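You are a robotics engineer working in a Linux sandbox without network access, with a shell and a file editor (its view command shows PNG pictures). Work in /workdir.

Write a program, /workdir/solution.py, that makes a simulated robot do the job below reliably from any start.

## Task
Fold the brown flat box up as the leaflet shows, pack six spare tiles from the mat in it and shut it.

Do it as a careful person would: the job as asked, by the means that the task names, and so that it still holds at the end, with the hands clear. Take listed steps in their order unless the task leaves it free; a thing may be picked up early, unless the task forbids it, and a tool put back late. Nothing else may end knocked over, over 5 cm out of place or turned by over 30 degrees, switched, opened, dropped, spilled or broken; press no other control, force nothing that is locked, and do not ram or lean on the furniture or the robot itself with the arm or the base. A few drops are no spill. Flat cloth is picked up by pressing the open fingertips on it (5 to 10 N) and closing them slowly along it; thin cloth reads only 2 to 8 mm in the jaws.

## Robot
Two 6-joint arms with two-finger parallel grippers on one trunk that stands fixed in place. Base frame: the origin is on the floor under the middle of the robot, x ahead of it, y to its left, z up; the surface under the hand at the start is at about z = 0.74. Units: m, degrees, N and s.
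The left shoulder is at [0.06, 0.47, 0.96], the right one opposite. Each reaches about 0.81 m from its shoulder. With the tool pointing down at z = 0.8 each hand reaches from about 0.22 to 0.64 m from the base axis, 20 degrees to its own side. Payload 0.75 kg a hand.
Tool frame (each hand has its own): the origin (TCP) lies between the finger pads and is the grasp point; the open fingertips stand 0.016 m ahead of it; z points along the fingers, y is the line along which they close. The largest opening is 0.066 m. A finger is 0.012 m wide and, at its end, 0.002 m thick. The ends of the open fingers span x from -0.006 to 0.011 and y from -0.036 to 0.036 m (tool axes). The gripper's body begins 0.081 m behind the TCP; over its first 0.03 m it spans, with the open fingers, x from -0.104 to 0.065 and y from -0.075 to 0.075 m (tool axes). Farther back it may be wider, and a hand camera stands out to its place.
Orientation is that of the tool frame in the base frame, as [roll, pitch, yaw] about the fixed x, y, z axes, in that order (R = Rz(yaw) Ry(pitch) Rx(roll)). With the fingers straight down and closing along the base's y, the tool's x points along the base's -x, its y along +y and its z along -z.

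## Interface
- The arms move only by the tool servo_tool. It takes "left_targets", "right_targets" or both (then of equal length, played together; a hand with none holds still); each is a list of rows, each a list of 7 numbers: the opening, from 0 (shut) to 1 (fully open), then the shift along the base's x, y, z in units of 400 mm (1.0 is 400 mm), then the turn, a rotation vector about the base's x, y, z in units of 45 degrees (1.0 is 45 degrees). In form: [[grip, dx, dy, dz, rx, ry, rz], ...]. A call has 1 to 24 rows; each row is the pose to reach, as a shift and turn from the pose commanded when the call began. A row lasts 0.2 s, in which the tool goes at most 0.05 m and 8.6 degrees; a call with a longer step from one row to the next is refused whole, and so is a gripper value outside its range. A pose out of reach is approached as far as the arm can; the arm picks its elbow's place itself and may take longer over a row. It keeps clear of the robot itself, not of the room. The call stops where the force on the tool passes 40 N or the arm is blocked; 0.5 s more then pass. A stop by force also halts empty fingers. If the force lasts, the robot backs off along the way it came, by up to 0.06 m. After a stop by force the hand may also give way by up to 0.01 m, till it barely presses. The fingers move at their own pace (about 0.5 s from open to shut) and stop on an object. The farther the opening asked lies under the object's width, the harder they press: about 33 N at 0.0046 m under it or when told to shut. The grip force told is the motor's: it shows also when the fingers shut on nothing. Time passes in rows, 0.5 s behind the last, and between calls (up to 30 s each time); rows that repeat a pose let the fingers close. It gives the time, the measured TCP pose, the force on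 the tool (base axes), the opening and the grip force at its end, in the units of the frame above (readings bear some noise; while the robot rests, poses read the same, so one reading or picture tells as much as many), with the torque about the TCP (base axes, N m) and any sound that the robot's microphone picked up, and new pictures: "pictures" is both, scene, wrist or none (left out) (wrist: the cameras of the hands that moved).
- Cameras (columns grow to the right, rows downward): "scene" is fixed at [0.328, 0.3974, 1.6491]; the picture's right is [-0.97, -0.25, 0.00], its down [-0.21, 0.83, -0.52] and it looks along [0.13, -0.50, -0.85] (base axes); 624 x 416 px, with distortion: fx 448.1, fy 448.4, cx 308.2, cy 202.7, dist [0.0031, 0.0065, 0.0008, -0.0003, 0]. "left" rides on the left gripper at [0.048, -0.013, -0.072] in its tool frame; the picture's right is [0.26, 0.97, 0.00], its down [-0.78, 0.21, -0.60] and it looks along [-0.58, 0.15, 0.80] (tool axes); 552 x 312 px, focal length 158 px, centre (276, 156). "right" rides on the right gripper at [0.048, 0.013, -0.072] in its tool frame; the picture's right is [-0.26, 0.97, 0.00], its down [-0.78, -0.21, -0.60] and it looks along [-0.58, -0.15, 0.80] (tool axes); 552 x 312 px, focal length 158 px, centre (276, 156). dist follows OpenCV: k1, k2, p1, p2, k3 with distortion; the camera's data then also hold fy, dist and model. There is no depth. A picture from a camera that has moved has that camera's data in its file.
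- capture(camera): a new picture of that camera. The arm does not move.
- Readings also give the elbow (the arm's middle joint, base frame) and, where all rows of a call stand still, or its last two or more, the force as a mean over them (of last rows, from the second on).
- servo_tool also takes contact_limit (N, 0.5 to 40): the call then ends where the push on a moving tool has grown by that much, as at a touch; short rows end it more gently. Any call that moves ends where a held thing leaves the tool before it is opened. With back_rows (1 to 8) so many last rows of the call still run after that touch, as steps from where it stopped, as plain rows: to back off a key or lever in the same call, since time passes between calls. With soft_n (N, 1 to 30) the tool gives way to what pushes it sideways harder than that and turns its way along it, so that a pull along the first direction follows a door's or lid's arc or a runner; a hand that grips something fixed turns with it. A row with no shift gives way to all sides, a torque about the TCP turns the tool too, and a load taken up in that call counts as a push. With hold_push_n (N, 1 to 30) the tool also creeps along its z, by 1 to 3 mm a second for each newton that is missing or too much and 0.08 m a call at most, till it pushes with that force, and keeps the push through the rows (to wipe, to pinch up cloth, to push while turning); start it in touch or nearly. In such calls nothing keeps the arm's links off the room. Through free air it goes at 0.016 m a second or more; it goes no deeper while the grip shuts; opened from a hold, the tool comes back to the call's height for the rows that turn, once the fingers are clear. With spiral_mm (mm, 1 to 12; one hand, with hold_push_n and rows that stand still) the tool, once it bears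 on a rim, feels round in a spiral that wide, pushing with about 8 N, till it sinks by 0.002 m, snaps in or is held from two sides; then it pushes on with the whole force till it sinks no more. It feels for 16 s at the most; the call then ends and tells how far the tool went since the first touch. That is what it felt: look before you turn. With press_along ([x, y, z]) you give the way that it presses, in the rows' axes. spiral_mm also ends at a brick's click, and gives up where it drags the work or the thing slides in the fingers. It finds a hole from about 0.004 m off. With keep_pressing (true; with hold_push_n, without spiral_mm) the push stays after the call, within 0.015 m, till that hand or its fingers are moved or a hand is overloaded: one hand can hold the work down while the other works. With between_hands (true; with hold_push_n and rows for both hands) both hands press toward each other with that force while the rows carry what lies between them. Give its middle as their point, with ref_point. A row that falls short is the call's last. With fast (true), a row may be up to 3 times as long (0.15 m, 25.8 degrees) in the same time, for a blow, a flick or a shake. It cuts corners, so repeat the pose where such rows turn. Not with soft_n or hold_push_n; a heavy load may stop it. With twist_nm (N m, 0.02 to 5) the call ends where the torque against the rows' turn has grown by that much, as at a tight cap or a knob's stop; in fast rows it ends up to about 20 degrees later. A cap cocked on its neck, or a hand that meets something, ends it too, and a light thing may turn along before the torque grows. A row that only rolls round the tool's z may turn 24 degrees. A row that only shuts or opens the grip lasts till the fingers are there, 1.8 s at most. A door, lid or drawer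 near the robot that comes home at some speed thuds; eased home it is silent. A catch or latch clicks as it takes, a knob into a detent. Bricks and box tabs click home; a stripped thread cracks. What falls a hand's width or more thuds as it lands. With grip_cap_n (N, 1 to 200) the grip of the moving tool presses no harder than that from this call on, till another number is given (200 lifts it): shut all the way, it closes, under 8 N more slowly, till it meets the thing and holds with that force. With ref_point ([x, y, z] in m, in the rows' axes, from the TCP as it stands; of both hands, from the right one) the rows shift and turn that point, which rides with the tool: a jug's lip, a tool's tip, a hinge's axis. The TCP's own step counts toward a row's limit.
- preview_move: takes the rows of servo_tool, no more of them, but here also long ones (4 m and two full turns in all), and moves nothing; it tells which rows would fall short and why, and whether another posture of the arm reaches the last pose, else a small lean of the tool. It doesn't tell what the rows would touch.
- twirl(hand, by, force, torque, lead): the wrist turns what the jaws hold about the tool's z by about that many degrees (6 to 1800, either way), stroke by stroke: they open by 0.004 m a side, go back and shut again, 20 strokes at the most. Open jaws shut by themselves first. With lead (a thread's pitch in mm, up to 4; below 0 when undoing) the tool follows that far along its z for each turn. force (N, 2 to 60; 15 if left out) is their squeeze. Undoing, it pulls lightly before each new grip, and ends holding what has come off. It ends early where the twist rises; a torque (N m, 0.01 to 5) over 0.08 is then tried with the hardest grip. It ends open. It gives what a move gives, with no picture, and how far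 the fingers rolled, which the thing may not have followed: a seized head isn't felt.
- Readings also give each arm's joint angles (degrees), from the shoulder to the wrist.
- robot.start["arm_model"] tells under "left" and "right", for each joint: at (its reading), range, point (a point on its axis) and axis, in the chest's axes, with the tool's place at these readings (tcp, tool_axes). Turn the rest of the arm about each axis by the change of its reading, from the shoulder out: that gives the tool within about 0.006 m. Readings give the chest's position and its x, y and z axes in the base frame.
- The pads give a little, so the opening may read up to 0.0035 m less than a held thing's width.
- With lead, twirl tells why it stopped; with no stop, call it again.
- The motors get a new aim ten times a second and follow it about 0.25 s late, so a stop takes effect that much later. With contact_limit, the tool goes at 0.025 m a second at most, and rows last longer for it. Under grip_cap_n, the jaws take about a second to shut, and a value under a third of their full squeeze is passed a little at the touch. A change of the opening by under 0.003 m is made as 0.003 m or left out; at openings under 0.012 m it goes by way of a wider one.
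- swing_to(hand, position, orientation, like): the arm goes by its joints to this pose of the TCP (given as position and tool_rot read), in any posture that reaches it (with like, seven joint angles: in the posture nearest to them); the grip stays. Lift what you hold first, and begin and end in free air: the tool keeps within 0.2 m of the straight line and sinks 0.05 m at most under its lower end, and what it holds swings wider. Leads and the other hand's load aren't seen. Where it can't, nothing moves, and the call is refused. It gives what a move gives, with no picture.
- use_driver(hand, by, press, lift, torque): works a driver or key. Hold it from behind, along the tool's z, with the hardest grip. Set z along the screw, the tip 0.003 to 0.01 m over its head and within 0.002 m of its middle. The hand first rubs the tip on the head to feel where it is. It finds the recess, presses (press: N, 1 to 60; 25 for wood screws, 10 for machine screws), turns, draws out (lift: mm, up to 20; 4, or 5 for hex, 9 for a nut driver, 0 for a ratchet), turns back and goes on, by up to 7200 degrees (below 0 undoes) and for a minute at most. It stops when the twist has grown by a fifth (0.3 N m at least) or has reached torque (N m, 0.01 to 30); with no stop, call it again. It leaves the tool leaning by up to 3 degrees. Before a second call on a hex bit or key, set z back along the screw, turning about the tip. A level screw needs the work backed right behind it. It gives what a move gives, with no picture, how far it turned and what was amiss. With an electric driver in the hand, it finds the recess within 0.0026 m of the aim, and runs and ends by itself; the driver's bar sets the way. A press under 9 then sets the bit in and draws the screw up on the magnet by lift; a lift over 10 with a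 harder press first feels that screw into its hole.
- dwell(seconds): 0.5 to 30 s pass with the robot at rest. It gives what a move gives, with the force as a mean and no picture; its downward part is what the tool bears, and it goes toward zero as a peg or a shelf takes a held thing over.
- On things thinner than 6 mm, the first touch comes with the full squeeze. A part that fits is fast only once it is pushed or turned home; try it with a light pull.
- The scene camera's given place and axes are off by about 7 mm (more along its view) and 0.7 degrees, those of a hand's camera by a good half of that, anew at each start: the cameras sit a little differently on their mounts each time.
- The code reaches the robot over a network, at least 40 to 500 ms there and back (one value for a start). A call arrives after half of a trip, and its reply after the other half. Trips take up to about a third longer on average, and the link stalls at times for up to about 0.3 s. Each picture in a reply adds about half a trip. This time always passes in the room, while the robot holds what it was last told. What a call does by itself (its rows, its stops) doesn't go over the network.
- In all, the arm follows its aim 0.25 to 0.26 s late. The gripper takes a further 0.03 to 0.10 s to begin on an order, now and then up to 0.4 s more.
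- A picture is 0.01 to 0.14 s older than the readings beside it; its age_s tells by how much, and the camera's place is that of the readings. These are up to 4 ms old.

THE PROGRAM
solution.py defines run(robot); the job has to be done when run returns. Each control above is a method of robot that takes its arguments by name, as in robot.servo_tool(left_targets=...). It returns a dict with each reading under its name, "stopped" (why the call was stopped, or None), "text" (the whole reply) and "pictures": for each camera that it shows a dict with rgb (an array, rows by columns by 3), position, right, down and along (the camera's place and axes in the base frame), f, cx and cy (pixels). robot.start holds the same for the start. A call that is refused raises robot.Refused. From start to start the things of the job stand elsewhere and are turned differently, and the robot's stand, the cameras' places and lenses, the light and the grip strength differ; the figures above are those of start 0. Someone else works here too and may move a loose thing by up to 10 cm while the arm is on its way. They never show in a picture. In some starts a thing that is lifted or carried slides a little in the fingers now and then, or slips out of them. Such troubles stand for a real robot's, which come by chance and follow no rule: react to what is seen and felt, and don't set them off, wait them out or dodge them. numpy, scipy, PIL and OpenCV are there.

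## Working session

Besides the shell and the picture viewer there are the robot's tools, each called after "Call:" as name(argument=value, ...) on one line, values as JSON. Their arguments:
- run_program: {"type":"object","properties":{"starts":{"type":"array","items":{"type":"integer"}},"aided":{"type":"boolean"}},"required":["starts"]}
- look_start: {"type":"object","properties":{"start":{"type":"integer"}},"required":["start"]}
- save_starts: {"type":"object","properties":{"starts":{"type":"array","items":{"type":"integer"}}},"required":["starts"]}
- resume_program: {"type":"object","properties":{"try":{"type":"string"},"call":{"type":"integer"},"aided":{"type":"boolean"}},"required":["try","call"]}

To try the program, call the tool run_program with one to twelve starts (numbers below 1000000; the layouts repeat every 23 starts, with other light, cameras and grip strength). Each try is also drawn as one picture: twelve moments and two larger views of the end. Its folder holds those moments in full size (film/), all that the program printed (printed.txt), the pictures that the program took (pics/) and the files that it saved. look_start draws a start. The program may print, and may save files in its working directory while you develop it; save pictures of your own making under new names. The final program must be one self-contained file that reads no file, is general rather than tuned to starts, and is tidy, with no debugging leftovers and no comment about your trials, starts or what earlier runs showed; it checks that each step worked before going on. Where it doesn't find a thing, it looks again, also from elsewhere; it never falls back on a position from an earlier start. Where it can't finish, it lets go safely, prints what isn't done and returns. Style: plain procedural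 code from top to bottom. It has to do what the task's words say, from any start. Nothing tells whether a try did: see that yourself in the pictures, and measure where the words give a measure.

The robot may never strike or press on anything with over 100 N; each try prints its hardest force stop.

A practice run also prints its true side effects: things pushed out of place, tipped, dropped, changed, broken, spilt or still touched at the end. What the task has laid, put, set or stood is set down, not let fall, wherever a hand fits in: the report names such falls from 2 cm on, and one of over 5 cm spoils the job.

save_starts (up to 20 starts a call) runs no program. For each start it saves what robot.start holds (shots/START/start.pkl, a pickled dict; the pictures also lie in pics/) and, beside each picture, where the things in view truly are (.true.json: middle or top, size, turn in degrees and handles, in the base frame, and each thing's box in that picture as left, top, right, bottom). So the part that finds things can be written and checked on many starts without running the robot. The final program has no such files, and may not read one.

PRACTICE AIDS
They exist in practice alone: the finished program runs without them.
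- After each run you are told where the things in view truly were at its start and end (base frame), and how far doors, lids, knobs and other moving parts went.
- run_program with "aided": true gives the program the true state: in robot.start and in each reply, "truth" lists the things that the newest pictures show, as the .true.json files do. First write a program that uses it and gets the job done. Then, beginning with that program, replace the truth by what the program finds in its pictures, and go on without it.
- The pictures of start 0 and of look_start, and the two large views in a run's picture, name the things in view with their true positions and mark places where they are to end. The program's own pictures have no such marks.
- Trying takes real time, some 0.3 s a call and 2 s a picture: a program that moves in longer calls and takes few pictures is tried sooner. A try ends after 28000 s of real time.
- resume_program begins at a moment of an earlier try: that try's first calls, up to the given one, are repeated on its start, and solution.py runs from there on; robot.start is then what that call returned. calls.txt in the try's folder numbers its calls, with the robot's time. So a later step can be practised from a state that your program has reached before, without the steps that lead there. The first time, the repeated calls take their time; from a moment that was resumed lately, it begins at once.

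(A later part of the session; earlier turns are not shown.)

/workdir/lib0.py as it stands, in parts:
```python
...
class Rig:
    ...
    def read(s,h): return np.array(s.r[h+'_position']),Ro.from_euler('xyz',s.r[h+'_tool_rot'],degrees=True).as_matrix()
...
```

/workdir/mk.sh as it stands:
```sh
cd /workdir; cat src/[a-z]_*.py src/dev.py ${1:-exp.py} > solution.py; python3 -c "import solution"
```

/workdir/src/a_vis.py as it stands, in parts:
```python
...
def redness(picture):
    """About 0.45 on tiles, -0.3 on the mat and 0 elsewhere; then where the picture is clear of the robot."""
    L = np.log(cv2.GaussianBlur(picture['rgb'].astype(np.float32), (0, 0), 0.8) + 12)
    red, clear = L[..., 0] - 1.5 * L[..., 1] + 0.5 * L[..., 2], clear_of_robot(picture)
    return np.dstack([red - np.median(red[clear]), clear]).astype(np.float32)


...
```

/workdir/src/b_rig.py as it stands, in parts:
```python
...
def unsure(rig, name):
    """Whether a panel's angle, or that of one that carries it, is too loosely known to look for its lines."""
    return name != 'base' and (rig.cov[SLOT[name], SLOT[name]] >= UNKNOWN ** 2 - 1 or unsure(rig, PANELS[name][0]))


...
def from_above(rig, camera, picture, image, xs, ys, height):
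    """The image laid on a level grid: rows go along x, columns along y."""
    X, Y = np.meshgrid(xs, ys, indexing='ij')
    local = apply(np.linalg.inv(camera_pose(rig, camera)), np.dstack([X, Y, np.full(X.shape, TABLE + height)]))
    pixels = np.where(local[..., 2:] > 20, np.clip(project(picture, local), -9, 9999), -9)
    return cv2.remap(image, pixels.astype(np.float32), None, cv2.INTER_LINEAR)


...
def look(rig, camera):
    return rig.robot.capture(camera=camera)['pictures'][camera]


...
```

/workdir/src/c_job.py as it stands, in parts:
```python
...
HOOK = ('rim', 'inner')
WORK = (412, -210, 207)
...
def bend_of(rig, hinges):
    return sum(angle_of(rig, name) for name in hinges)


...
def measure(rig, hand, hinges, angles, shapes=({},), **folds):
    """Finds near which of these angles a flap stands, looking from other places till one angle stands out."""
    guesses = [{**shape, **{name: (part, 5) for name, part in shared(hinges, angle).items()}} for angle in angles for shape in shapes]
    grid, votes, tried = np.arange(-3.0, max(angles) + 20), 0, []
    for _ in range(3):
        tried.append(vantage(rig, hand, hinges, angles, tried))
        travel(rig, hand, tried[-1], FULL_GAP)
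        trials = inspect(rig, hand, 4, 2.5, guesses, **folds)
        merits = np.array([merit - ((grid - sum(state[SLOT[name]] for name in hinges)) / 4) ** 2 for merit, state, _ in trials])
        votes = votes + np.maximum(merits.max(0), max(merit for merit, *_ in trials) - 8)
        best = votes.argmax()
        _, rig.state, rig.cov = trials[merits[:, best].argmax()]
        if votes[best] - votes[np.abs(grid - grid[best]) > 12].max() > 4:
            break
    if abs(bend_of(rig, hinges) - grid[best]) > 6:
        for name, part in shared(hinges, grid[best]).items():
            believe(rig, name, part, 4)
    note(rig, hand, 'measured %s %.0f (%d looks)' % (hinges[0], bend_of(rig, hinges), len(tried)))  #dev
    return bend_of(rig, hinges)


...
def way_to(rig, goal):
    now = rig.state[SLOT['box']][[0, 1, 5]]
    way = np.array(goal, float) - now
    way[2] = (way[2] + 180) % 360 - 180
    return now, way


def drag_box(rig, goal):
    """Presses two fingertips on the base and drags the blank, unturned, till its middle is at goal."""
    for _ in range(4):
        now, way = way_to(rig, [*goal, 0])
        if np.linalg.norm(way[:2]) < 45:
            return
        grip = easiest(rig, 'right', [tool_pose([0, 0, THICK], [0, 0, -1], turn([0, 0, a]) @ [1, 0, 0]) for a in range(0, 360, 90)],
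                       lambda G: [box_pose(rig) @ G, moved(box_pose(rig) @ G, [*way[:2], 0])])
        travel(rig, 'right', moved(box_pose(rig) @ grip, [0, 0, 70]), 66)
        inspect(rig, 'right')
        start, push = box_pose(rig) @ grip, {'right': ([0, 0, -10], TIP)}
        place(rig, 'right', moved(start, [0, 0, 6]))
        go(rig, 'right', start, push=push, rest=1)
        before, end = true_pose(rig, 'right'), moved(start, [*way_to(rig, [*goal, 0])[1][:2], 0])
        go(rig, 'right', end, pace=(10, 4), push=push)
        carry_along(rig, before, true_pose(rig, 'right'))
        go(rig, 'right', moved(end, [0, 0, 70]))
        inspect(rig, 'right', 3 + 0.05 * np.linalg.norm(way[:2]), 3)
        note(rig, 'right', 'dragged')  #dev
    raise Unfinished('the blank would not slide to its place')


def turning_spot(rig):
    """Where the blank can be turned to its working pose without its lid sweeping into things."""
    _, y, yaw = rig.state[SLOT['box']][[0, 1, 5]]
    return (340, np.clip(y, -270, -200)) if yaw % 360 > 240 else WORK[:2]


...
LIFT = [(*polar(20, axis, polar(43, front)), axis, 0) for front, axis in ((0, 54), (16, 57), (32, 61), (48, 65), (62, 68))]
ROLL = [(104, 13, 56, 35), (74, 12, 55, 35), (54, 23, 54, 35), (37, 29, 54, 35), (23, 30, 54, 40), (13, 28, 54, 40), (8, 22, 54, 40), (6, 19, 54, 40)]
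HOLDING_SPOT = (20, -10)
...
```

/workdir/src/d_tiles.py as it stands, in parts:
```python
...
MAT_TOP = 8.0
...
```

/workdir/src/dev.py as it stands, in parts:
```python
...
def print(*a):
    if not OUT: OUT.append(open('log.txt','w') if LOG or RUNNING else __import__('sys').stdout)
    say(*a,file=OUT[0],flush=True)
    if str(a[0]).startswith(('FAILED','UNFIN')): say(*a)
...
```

View /workdir/v/a.png

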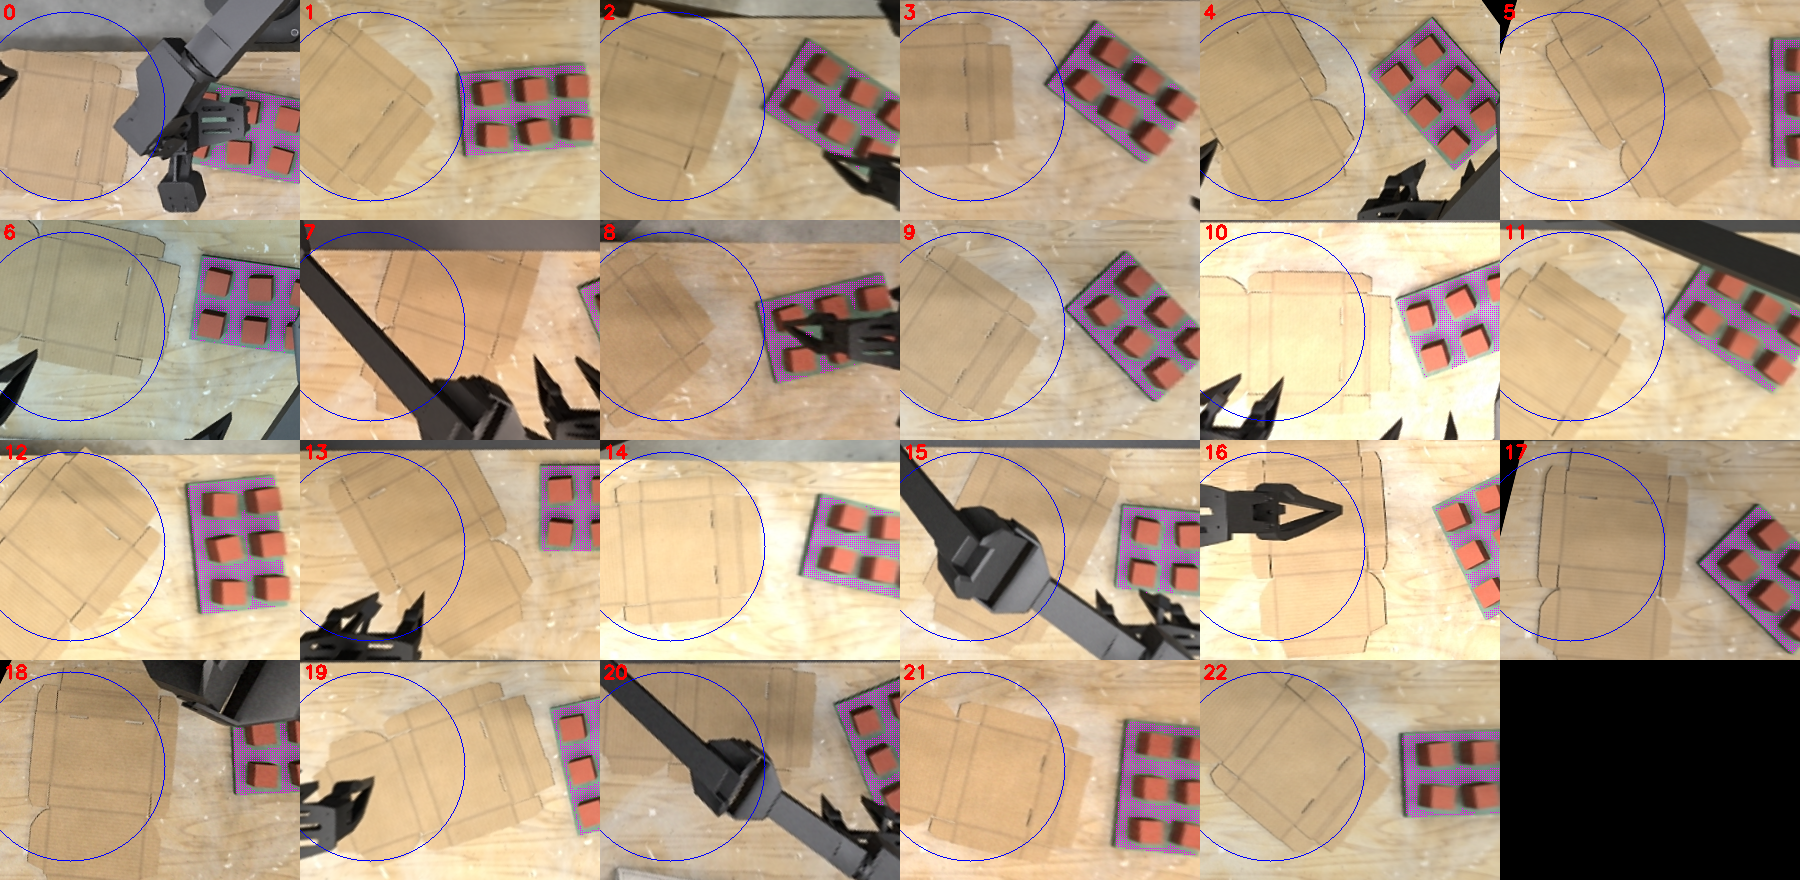

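```bash
cd /workdir && python3 - <<'E'
p='src/c_job.py'; s=open(p).read()
s=s.replace('''def drag_box(rig, goal):''','''def clear_of_mat(rig, spot):
    """This spot for the box, shifted to the right as far as the front flap needs while it lies flat."""
    if bend_of(rig, HOOK) > 15 or unsure(rig, 'front'):
        return spot
    picture, xs, ys = look(rig, 'scene'), np.arange(240, 600, 4.0), np.arange(-100, 60, 4.0)
    top = from_above(rig, 'scene', picture, redness(picture), xs, ys, MAT_TOP)
    mat = np.argwhere(cv2.erode((top[..., 0] * top[..., 1] < -0.13).astype(np.uint8), np.ones((2, 2)))) * 4 + (xs[0], ys[0])
    shift = next((shift for shift in range(0, 48, 4) if (np.linalg.norm(mat - spot[:2] + (0, shift), axis=1) < 205).sum() < 3), 48)
    print('shift', shift)  #dev
    return spot[0], spot[1] - shift, *spot[2:]


def drag_box(rig, goal):''')
s=s.replace('''    return (340, np.clip(y, -270, -200)) if yaw % 360 > 240 else WORK[:2]''','''    return clear_of_mat(rig, (340, np.clip(y, -270, -200)) if yaw % 360 > 240 else WORK[:2])''')
s=s.replace('''    for _ in range(3):
        now, way = way_to(rig, goal)
        if np.linalg.norm(way[:2]) < 10 and abs(way[2]) < 4:
            return
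        via = [(*turning_spot(rig), yaw) for yaw in (now[2], 235)] if now[2] % 360 > 240 else []
''','''    goal = clear_of_mat(rig, goal)
    for slack in (1, 1, 1.5, 2.5):
        now, way = way_to(rig, goal)
        if np.linalg.norm(way[:2]) < 10 * slack and abs(way[2]) < 4 * slack:
            return
        via = [(*spot, yaw) for spot in [turning_spot(rig)] for yaw in (now[2], 235)] if now[2] % 360 > 240 else []
''')
s=s.replace("ROLL = [(104, 13, 56, 35)","ROLL = [(100, 18, 56, 35)")
open(p,'w').write(s)
E
sh mk.sh; python3 fits.py 090_start59 652 655 657 682 687 709 116 120 235
```

```text
(no output)
```

View /workdir/v/a.png

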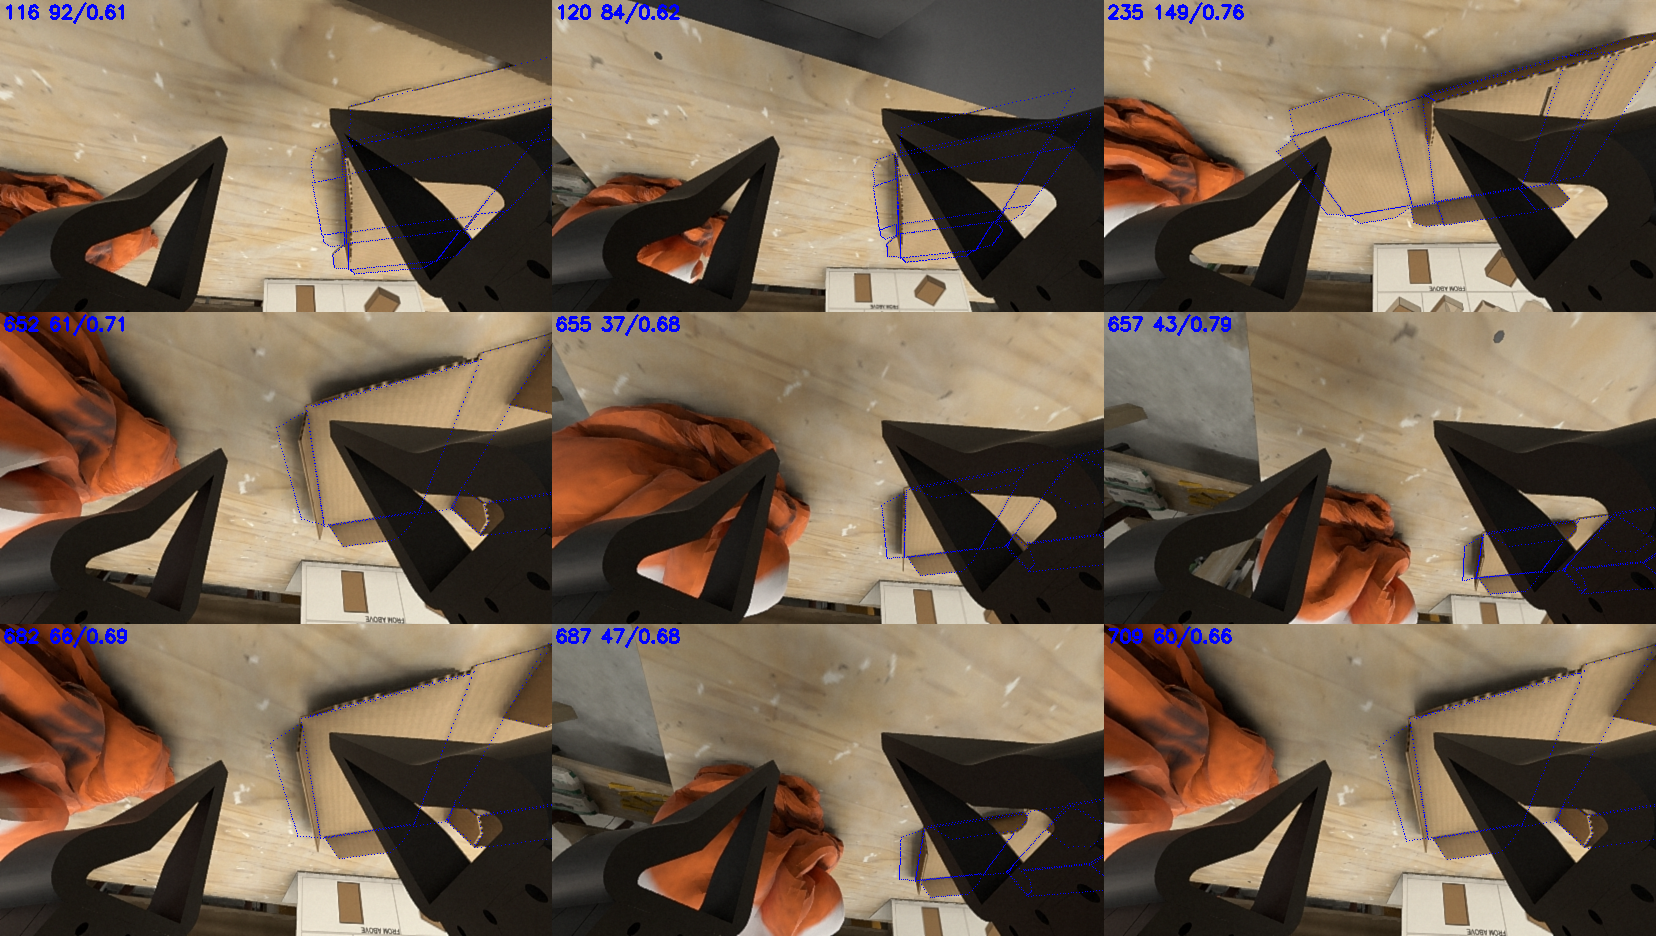

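```bash
cd /workdir; ls; wc -l src/*; cat exp.py; cat mk.sh
```

```text
__pycache__
b1.py
b2.py
b3.py
bench.py
brief.sh
c_job_old.py
d5.pkl
dbg.py
exp.py
exp_main.py
exp_ratchet.py
fits.py
forces.py
geo0.py
kin.py
lib0.py
mk.sh
model0.py
off.py
pics
runs
scan.py
scan2.py
scan3.py
scan4.py
scan5.py
scan6.py
set1.pkl
sheet.py
shots
solution.py
src
src_bak_071
src_bak_078
src_bak_079
src_bak_086
src_bak_089
start0
t1.py
t10.py
t11.py
t12.py
t13.py
t14.py
t15.py
t16.py
t2.py
t3.py
t4.py
t5.py
t6.py
t7.py
t8.py
t9.py
tools.py
tr.py
v
vis.py
  257 src/a_vis.py
  567 src/b_rig.py
  581 src/c_job.py
  164 src/d_tiles.py
  104 src/dev.py
  185 src/e_lid.py
   85 src/f_run.py
 1943 total
def experiment(rig):
    steps(rig)
cd /workdir; cat src/[a-z]_*.py src/dev.py ${1:-exp.py} > solution.py; python3 -c "import solution"
```

```bash
cd /workdir; cat src/a_vis.py
```

```text
import cv2
import numpy as np
from scipy.ndimage import gaussian_filter1d
from scipy.spatial.transform import Rotation

MM = 0.001
THICK = 3.0


def turn(vector):
    return Rotation.from_rotvec(np.radians(vector)).as_matrix()


def frame(place=(0, 0, 0), axes=None):
    T = np.eye(4)
    T[:3, 3] = place
    if axes is not None:
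        T[:3, :3] = axes
    return T


def apply(T, points):
    return np.asarray(points) @ T[:3, :3].T + T[:3, 3]


def mirrored(half):
    return half + [(-x, y) for x, y in half[::-1]]


# name: parent, hinge point, hinge axis, outline (mm, on the flat blank)
PANELS = {
    'base': (None, None, None, mirrored([(101.5, -74), (101.5, 74)])),
    'front': ('base', (0, -74), (-1, 0), mirrored([(101.5, -117.2), (101.5, -74)])),
    'rim': ('front', (0, -117.2), (-1, 0), mirrored([(97.5, -124), (97.5, -117.2)])),
    'inner': ('rim', (0, -124), (-1, 0), mirrored([(95.5, -165), (97.5, -124)])),
    'back': ('base', (0, 74), (1, 0), mirrored([(101.5, 74), (101.5, 117.3)])),
    'lid': ('back', (0, 117.3), (1, 0), mirrored([(96.9, 117.3), (96.9, 255.3)])),
    'tuck': ('lid', (0, 255.3), (1, 0), mirrored([(93, 255.3), (81, 289.5)])),
}
for _s, _n in ((1, 'R'), (-1, 'L')):
    for _k, _p, _at, _ax, _o in (
            ('side', 'base', (101.5, 0), (0, -_s), [(101.5, -70.7), (145, -70.7), (145, 70.7), (101.5, 70.7)]),
            ('fear', 'side' + _n, (124, -70.7), (-1, 0), [(104.7, -125), (133, -125), (142, -107), (142, -70.7), (104.7, -70.7)]),
            ('bear', 'side' + _n, (124, 70.7), (1, 0), [(105, 70.7), (143.5, 70.7), (143.5, 101), (133, 120.5), (105, 120.5)]),
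            ('wing', 'lid', (96.9, 186), (0, -_s), [(96.9, 123), (105, 126.5), (115, 137), (124.5, 152), (130, 163), (130, 235), (96.9, 249)])):
        PANELS[_k + _n] = (_p, (_s * _at[0], _at[1]), _ax, [(_s * x, y) for x, y in _o][::_s])
NAMES = list(PANELS)


def panel_frames(angles):
    """Each panel's frame in the box frame (mm; origin on the table under the middle of the base)."""
    out = {}
    for name, (parent, at, axis, _) in PANELS.items():
        if parent is None:
            out[name] = frame((0, 0, THICK / 2))
        else:
            R = turn(np.array([*axis, 0.0]) * angles.get(name, 0.0))
            out[name] = out[parent] @ frame(np.array([*at, 0]) - R @ [*at, 0], R)
    return out


def on_hinge(name, point):
    parent, at, axis, outline = PANELS[name]
    if parent is None:
        return False
    along = np.array(outline) @ axis
    off = (np.array(outline) - at) @ (axis[1], -axis[0])
    span = along[np.abs(off) < 0.1]
    return abs((point - at) @ (axis[1], -axis[0])) < 0.1 and span.min() <= point @ axis <= span.max()


def build_pieces(length=14.0):
    rows = []
    for index, (name, (parent, at, axis, outline)) in enumerate(PANELS.items()):
        corners = np.array(outline, float)
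        for a, b in zip(corners, np.roll(corners, -1, 0)):
            size = np.linalg.norm(b - a)
            count = int(round(size / length))
            for k in range(count):
                middle = a + (b - a) * (k + 0.5) / count
                if any(on_hinge(c, middle) for c in PANELS if PANELS[c][0] == name):
                    continue
                way = (b - a) / size
                rows.append([index, on_hinge(name, middle), *middle, *way, 0.4 * size / count])
    return np.array(rows)


PIECES = build_pieces()


def project(picture, local):
    """Pixels of points given in the camera's frame."""
    depth = np.maximum(local[..., 2], 1e-3)
    x, y = local[..., 0] / depth, local[..., 1] / depth
    if picture.get('dist') is not None:
        k1, k2, p1, p2, k3 = picture['dist']
        r = np.minimum(x * x + y * y, 2.0)
        s = 1 + k1 * r + k2 * r * r + k3 * r ** 3
        x, y = x * s + 2 * p1 * x * y + p2 * (r + 2 * x * x), y * s + p1 * (r + 2 * y * y) + 2 * p2 * x * y
    return np.stack([picture['cx'] + picture['f'] * x, picture['cy'] + picture.get('fy', picture['f']) * y], -1) - 0.5


def camera_frame(picture):
    axes = Rotation.from_matrix(np.c_[picture['right'], picture['down'], picture['along']]).as_matrix()
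    return frame(np.array(picture['position']) / MM, axes)


def clear_of_robot(picture):
    """Where the picture shows something other than the black robot."""
    soft = cv2.GaussianBlur(picture['rgb'].astype(np.float32), (0, 0), 1.2) + 3
    grey, warmth = soft.mean(2), np.log(soft[..., 0] / soft[..., 2])
    dark = (grey < 0.45 * np.percentile(grey, 85)) & (warmth < min(np.median(warmth[grey < np.percentile(grey, 12)]), 0.45) + 0.2)
    block = np.ones((7, 7), np.uint8)
    return cv2.dilate(cv2.morphologyEx(dark.astype(np.uint8), cv2.MORPH_OPEN, block), block) == 0


def redness(picture):
    """About 0.45 on tiles, -0.3 on the mat and 0 elsewhere; then where the picture is clear of the robot."""
    L = np.log(cv2.GaussianBlur(picture['rgb'].astype(np.float32), (0, 0), 0.8) + 12)
    red, clear = L[..., 0] - 1.5 * L[..., 1] + 0.5 * L[..., 2], clear_of_robot(picture)
    return np.dstack([red - np.median(red[clear]), clear]).astype(np.float32)


def prepare(picture):
    """Log colours, then where neither the robot nor a tile is in the way."""
    red = redness(picture)
    tiles = cv2.morphologyEx((red[..., 0] > 0.25).astype(np.uint8), cv2.MORPH_OPEN, np.ones((3, 3), np.uint8))
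    return np.dstack([np.log(picture['rgb'] + 10.0), red[..., 1] * (cv2.dilate(tiles, np.ones((7, 7), np.uint8)) == 0)]).astype(np.float32)


def hidden(points, eye, frames):
    """Which points (box frame) lie behind a panel as seen from the eye."""
    out = np.zeros(len(points), bool)
    for name, T in frames.items():
        back = np.linalg.inv(T)
        p, e = apply(back, points), apply(back, eye)
        crossing = (p[:, 2] * e[2] < 0) & (np.abs(p[:, 2]) > 2.2)
        hit = p[:, :2] + (e[:2] - p[:, :2]) * (p[:, 2] / np.where(crossing, p[:, 2] - e[2], 1))[:, None]
        corners = np.array(PANELS[name][3], float)
        ways = np.roll(corners, -1, 0) - corners
        ways /= np.linalg.norm(ways, axis=1)[:, None]
        inside = ways[:, 0] * (hit[:, None, 1] - corners[:, 1]) - ways[:, 1] * (hit[:, None, 0] - corners[:, 0])
        out |= crossing & (inside > -2).all(1)
    return out


def piece_places(frames):
    """Each piece's middle, its way and its panel's normal in the box frame."""
    T = np.array([frames[n] for n in NAMES])[PIECES[:, 0].astype(int)]
    return np.einsum('nij,nj->ni', T[:, :3, :2], PIECES[:, 2:4]) + T[:, :3, 3], np.einsum('nij,nj->ni', T[:, :3, :2], PIECES[:, 4:6]), T[:, :3, 2]


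def line_evidence(picture, image, view, angles, panels, reach):
    """For each visible piece of a crease or edge: how much the picture looks like it, at offsets across it."""
    frames = panel_frames(angles)
    eye = np.linalg.inv(view)[:3, 3]
    index, crease, flat = PIECES[:, 0].astype(int), PIECES[:, 1] > 0, np.pad(PIECES[:, 2:4], ((0, 0), (0, 1)))
    middle, way, up = piece_places(frames)
    outward = np.cross(way, up)
    sight = eye - middle
    distance = np.linalg.norm(sight, axis=1)
    sight /= distance[:, None]
    facing = np.sign((sight * up).sum(1))
    pixels = lambda p: project(picture, apply(view, p))
    centre = pixels(middle)
    along = pixels(middle + way) - centre
    across = along[:, ::-1] * (1, -1) / np.maximum(np.linalg.norm(along, axis=1), 1e-9)[:, None]
    spread = ((pixels(middle + outward) - centre) * across).sum(1)
    across *= np.where(spread < 0, -1, 1)[:, None]
    spread = np.abs(spread)
    rim = np.abs(((pixels(middle + up) - centre) * across).sum(1)) * THICK * ((sight * outward).sum(1) > 0)
    band = ~crease & (rim > 0.8)
    flat[:, 2] = np.where(band, 0, facing * THICK / 2)
    middle = middle + up * flat[:, 2:]
    centre = pixels(middle)
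    depth = apply(view, middle)[:, 2]
    height, width = image.shape[:2]
    keep = ((depth > 15) & (centre[:, 0] > 3) & (centre[:, 0] < width - 4) & (centre[:, 1] > 3) & (centre[:, 1] < height - 4)
            & ~hidden(middle, eye, frames) & np.isin(NAMES, panels)[index] & (band | (spread > 0.25)))
    step = np.maximum(0.5, 0.5 * picture['f'] / np.maximum(depth, 15))
    half = int(reach / 0.5) + 12
    offsets = np.arange(-half, half + 1)
    grid = (centre[keep, None, None] + along[keep, None, None] * (PIECES[keep, 6, None] * np.linspace(-1, 1, 9))[:, None, :, None]
            + across[keep, None, None] * (step[keep, None] * offsets)[:, :, None, None]).astype(np.float32)
    if not keep.any():
        return None
    strips = cv2.remap(image, grid.reshape(len(grid), -1, 2), None, cv2.INTER_LINEAR).reshape(len(grid), -1, 9, 4)
    bent = np.array([abs(angles.get(n, 0)) > 12 for n in NAMES])[index]
    scores = []
    for samples, is_crease, is_bent, is_band, px, wide, thick in zip(strips, crease[keep], bent[keep], band[keep], step[keep], spread[keep], rim[keep]):
        strip, grain = samples.mean(1), samples[..., :3].mean(2).std(1)
        grey = strip[:, :3].mean(1)
        sigma = max(0.9 / px, 1.0)
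        score = np.linalg.norm(gaussian_filter1d(strip[:, :3], sigma, axis=0, order=1), axis=1) * sigma / 0.08
        if is_crease:
            sigma = max(1.9 * wide, 1.0) / px
            score = np.maximum(gaussian_filter1d(grey, sigma, order=2, truncate=6) * sigma ** 2 / 0.02, is_bent * 0.6 * score)
        elif is_band:
            sigma = max(0.5 * thick, 0.8) / px
            score = gaussian_filter1d(grey - 1.5 * grain, sigma, order=2, truncate=6) * sigma ** 2 / 0.1
        seen = cv2.erode(strip[:, 3:], np.ones((2 * int(2 * sigma) + 1, 1), np.uint8))[:, 0] > 0.99
        score = np.maximum(score, 0)
        scores.append(np.where(seen, score / np.sqrt(1 + score ** 2), np.nan))
    return dict(index=index[keep], flat=flat[keep], centre=centre[keep], across=across[keep], step=step[keep],
                score=np.array(scores), offsets=offsets, crease=crease[keep], band=band[keep])


def piece_offsets(picture, view, angles, found):
    frames = panel_frames(angles)
    T = np.array([view @ frames[n] for n in NAMES])[found['index']]
    local = np.einsum('nij,nj->ni', T[:, :3, :3], found['flat']) + T[:, :3, 3]
    return ((project(picture, local) - found['centre']) * found['across']).sum(1) / found['step']


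def fit_lines(picture, image, model, panels, covariance, reach=24.0):
    """The parameters (prior: zero mean, this covariance) at which model(parameters) = (view, angles) suits the picture best."""
    count = len(covariance)
    prior = np.linalg.inv(covariance)
    x = np.zeros(count)
    rng = np.random.default_rng(0)
    for stage, span in enumerate((reach, min(reach, 10.0), 4.0)):
        found = line_evidence(picture, image, *model(x), panels, span)
        if found is None:
            return None
        steps = 0.02 * np.sqrt(np.diag(covariance))
        J = np.array([piece_offsets(picture, *model(x + e), found) / e.sum() for e in np.diag(steps)]).T
        offsets, seen = found['offsets'], ~np.isnan(found['score'])
        score = np.where(seen, found['score'], 0.15)
        rows = np.arange(len(J))
        tries = np.zeros((1, count))
        for blur in ((7, 5, 3, 2), (4, 2.5, 1.5), (1.5, 1))[stage]:
            smooth = gaussian_filter1d(score, blur, axis=1, mode='constant', cval=0.15)
            smooth = smooth - gaussian_filter1d(score, 3 * blur + 4, axis=1, mode='constant', cval=0.15) * 0.7
            local = np.linalg.inv(prior + J.T @ J / len(J) * count / (2.0 * blur) ** 2)
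            if stage == 0 and len(tries) == 1:
                tries = rng.multivariate_normal(-x, 1.5 * covariance, 4000)
            for _ in range(3):
                tries = np.vstack([tries, tries[rng.integers(len(tries), size=1200)]
                                   + rng.multivariate_normal(np.zeros(count), local, 1200) * rng.uniform(0.2, 1, (1200, 1))])
                at = np.clip(np.rint(tries @ J.T).astype(int) - offsets[0], 0, len(offsets) - 1)
                value = smooth[rows, at].sum(1) - 0.12 * np.einsum('ni,ij,nj->n', tries + x, prior, tries + x)
                tries = tries[np.argsort(-value)[:40 if stage == 0 else 12]]
        dx = tries[0]
        if stage == 2:
            for width in (3, 2.5, 2, 2):
                belief = np.where(seen, score, 0) ** 4 * np.exp(-0.5 * ((offsets - (J @ dx)[:, None]) / width) ** 2)
                mass = belief.sum(1)
                peak = (belief * offsets).sum(1) / (mass + 1e-9)
                weight = mass / (mass + 0.15) / 1.5 ** 2
                information = (J.T * weight) @ J
                dx = np.linalg.solve(prior + information, (J.T * weight) @ peak - prior @ x)
        x = x + dx
    at = np.clip(np.rint(J @ dx).astype(int) - offsets[0], 0, len(offsets) - 1)
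    usable = seen[rows, at]
    return dict(x=x, information=information, spread=np.linalg.inv(prior + information), used=int(usable.sum()),
                quality=float(score[rows, at][usable].mean()) if usable.any() else 0.0, found=found, hit=np.where(usable, score[rows, at], np.nan),
                residual=(peak - J @ dx), weight=weight)
```

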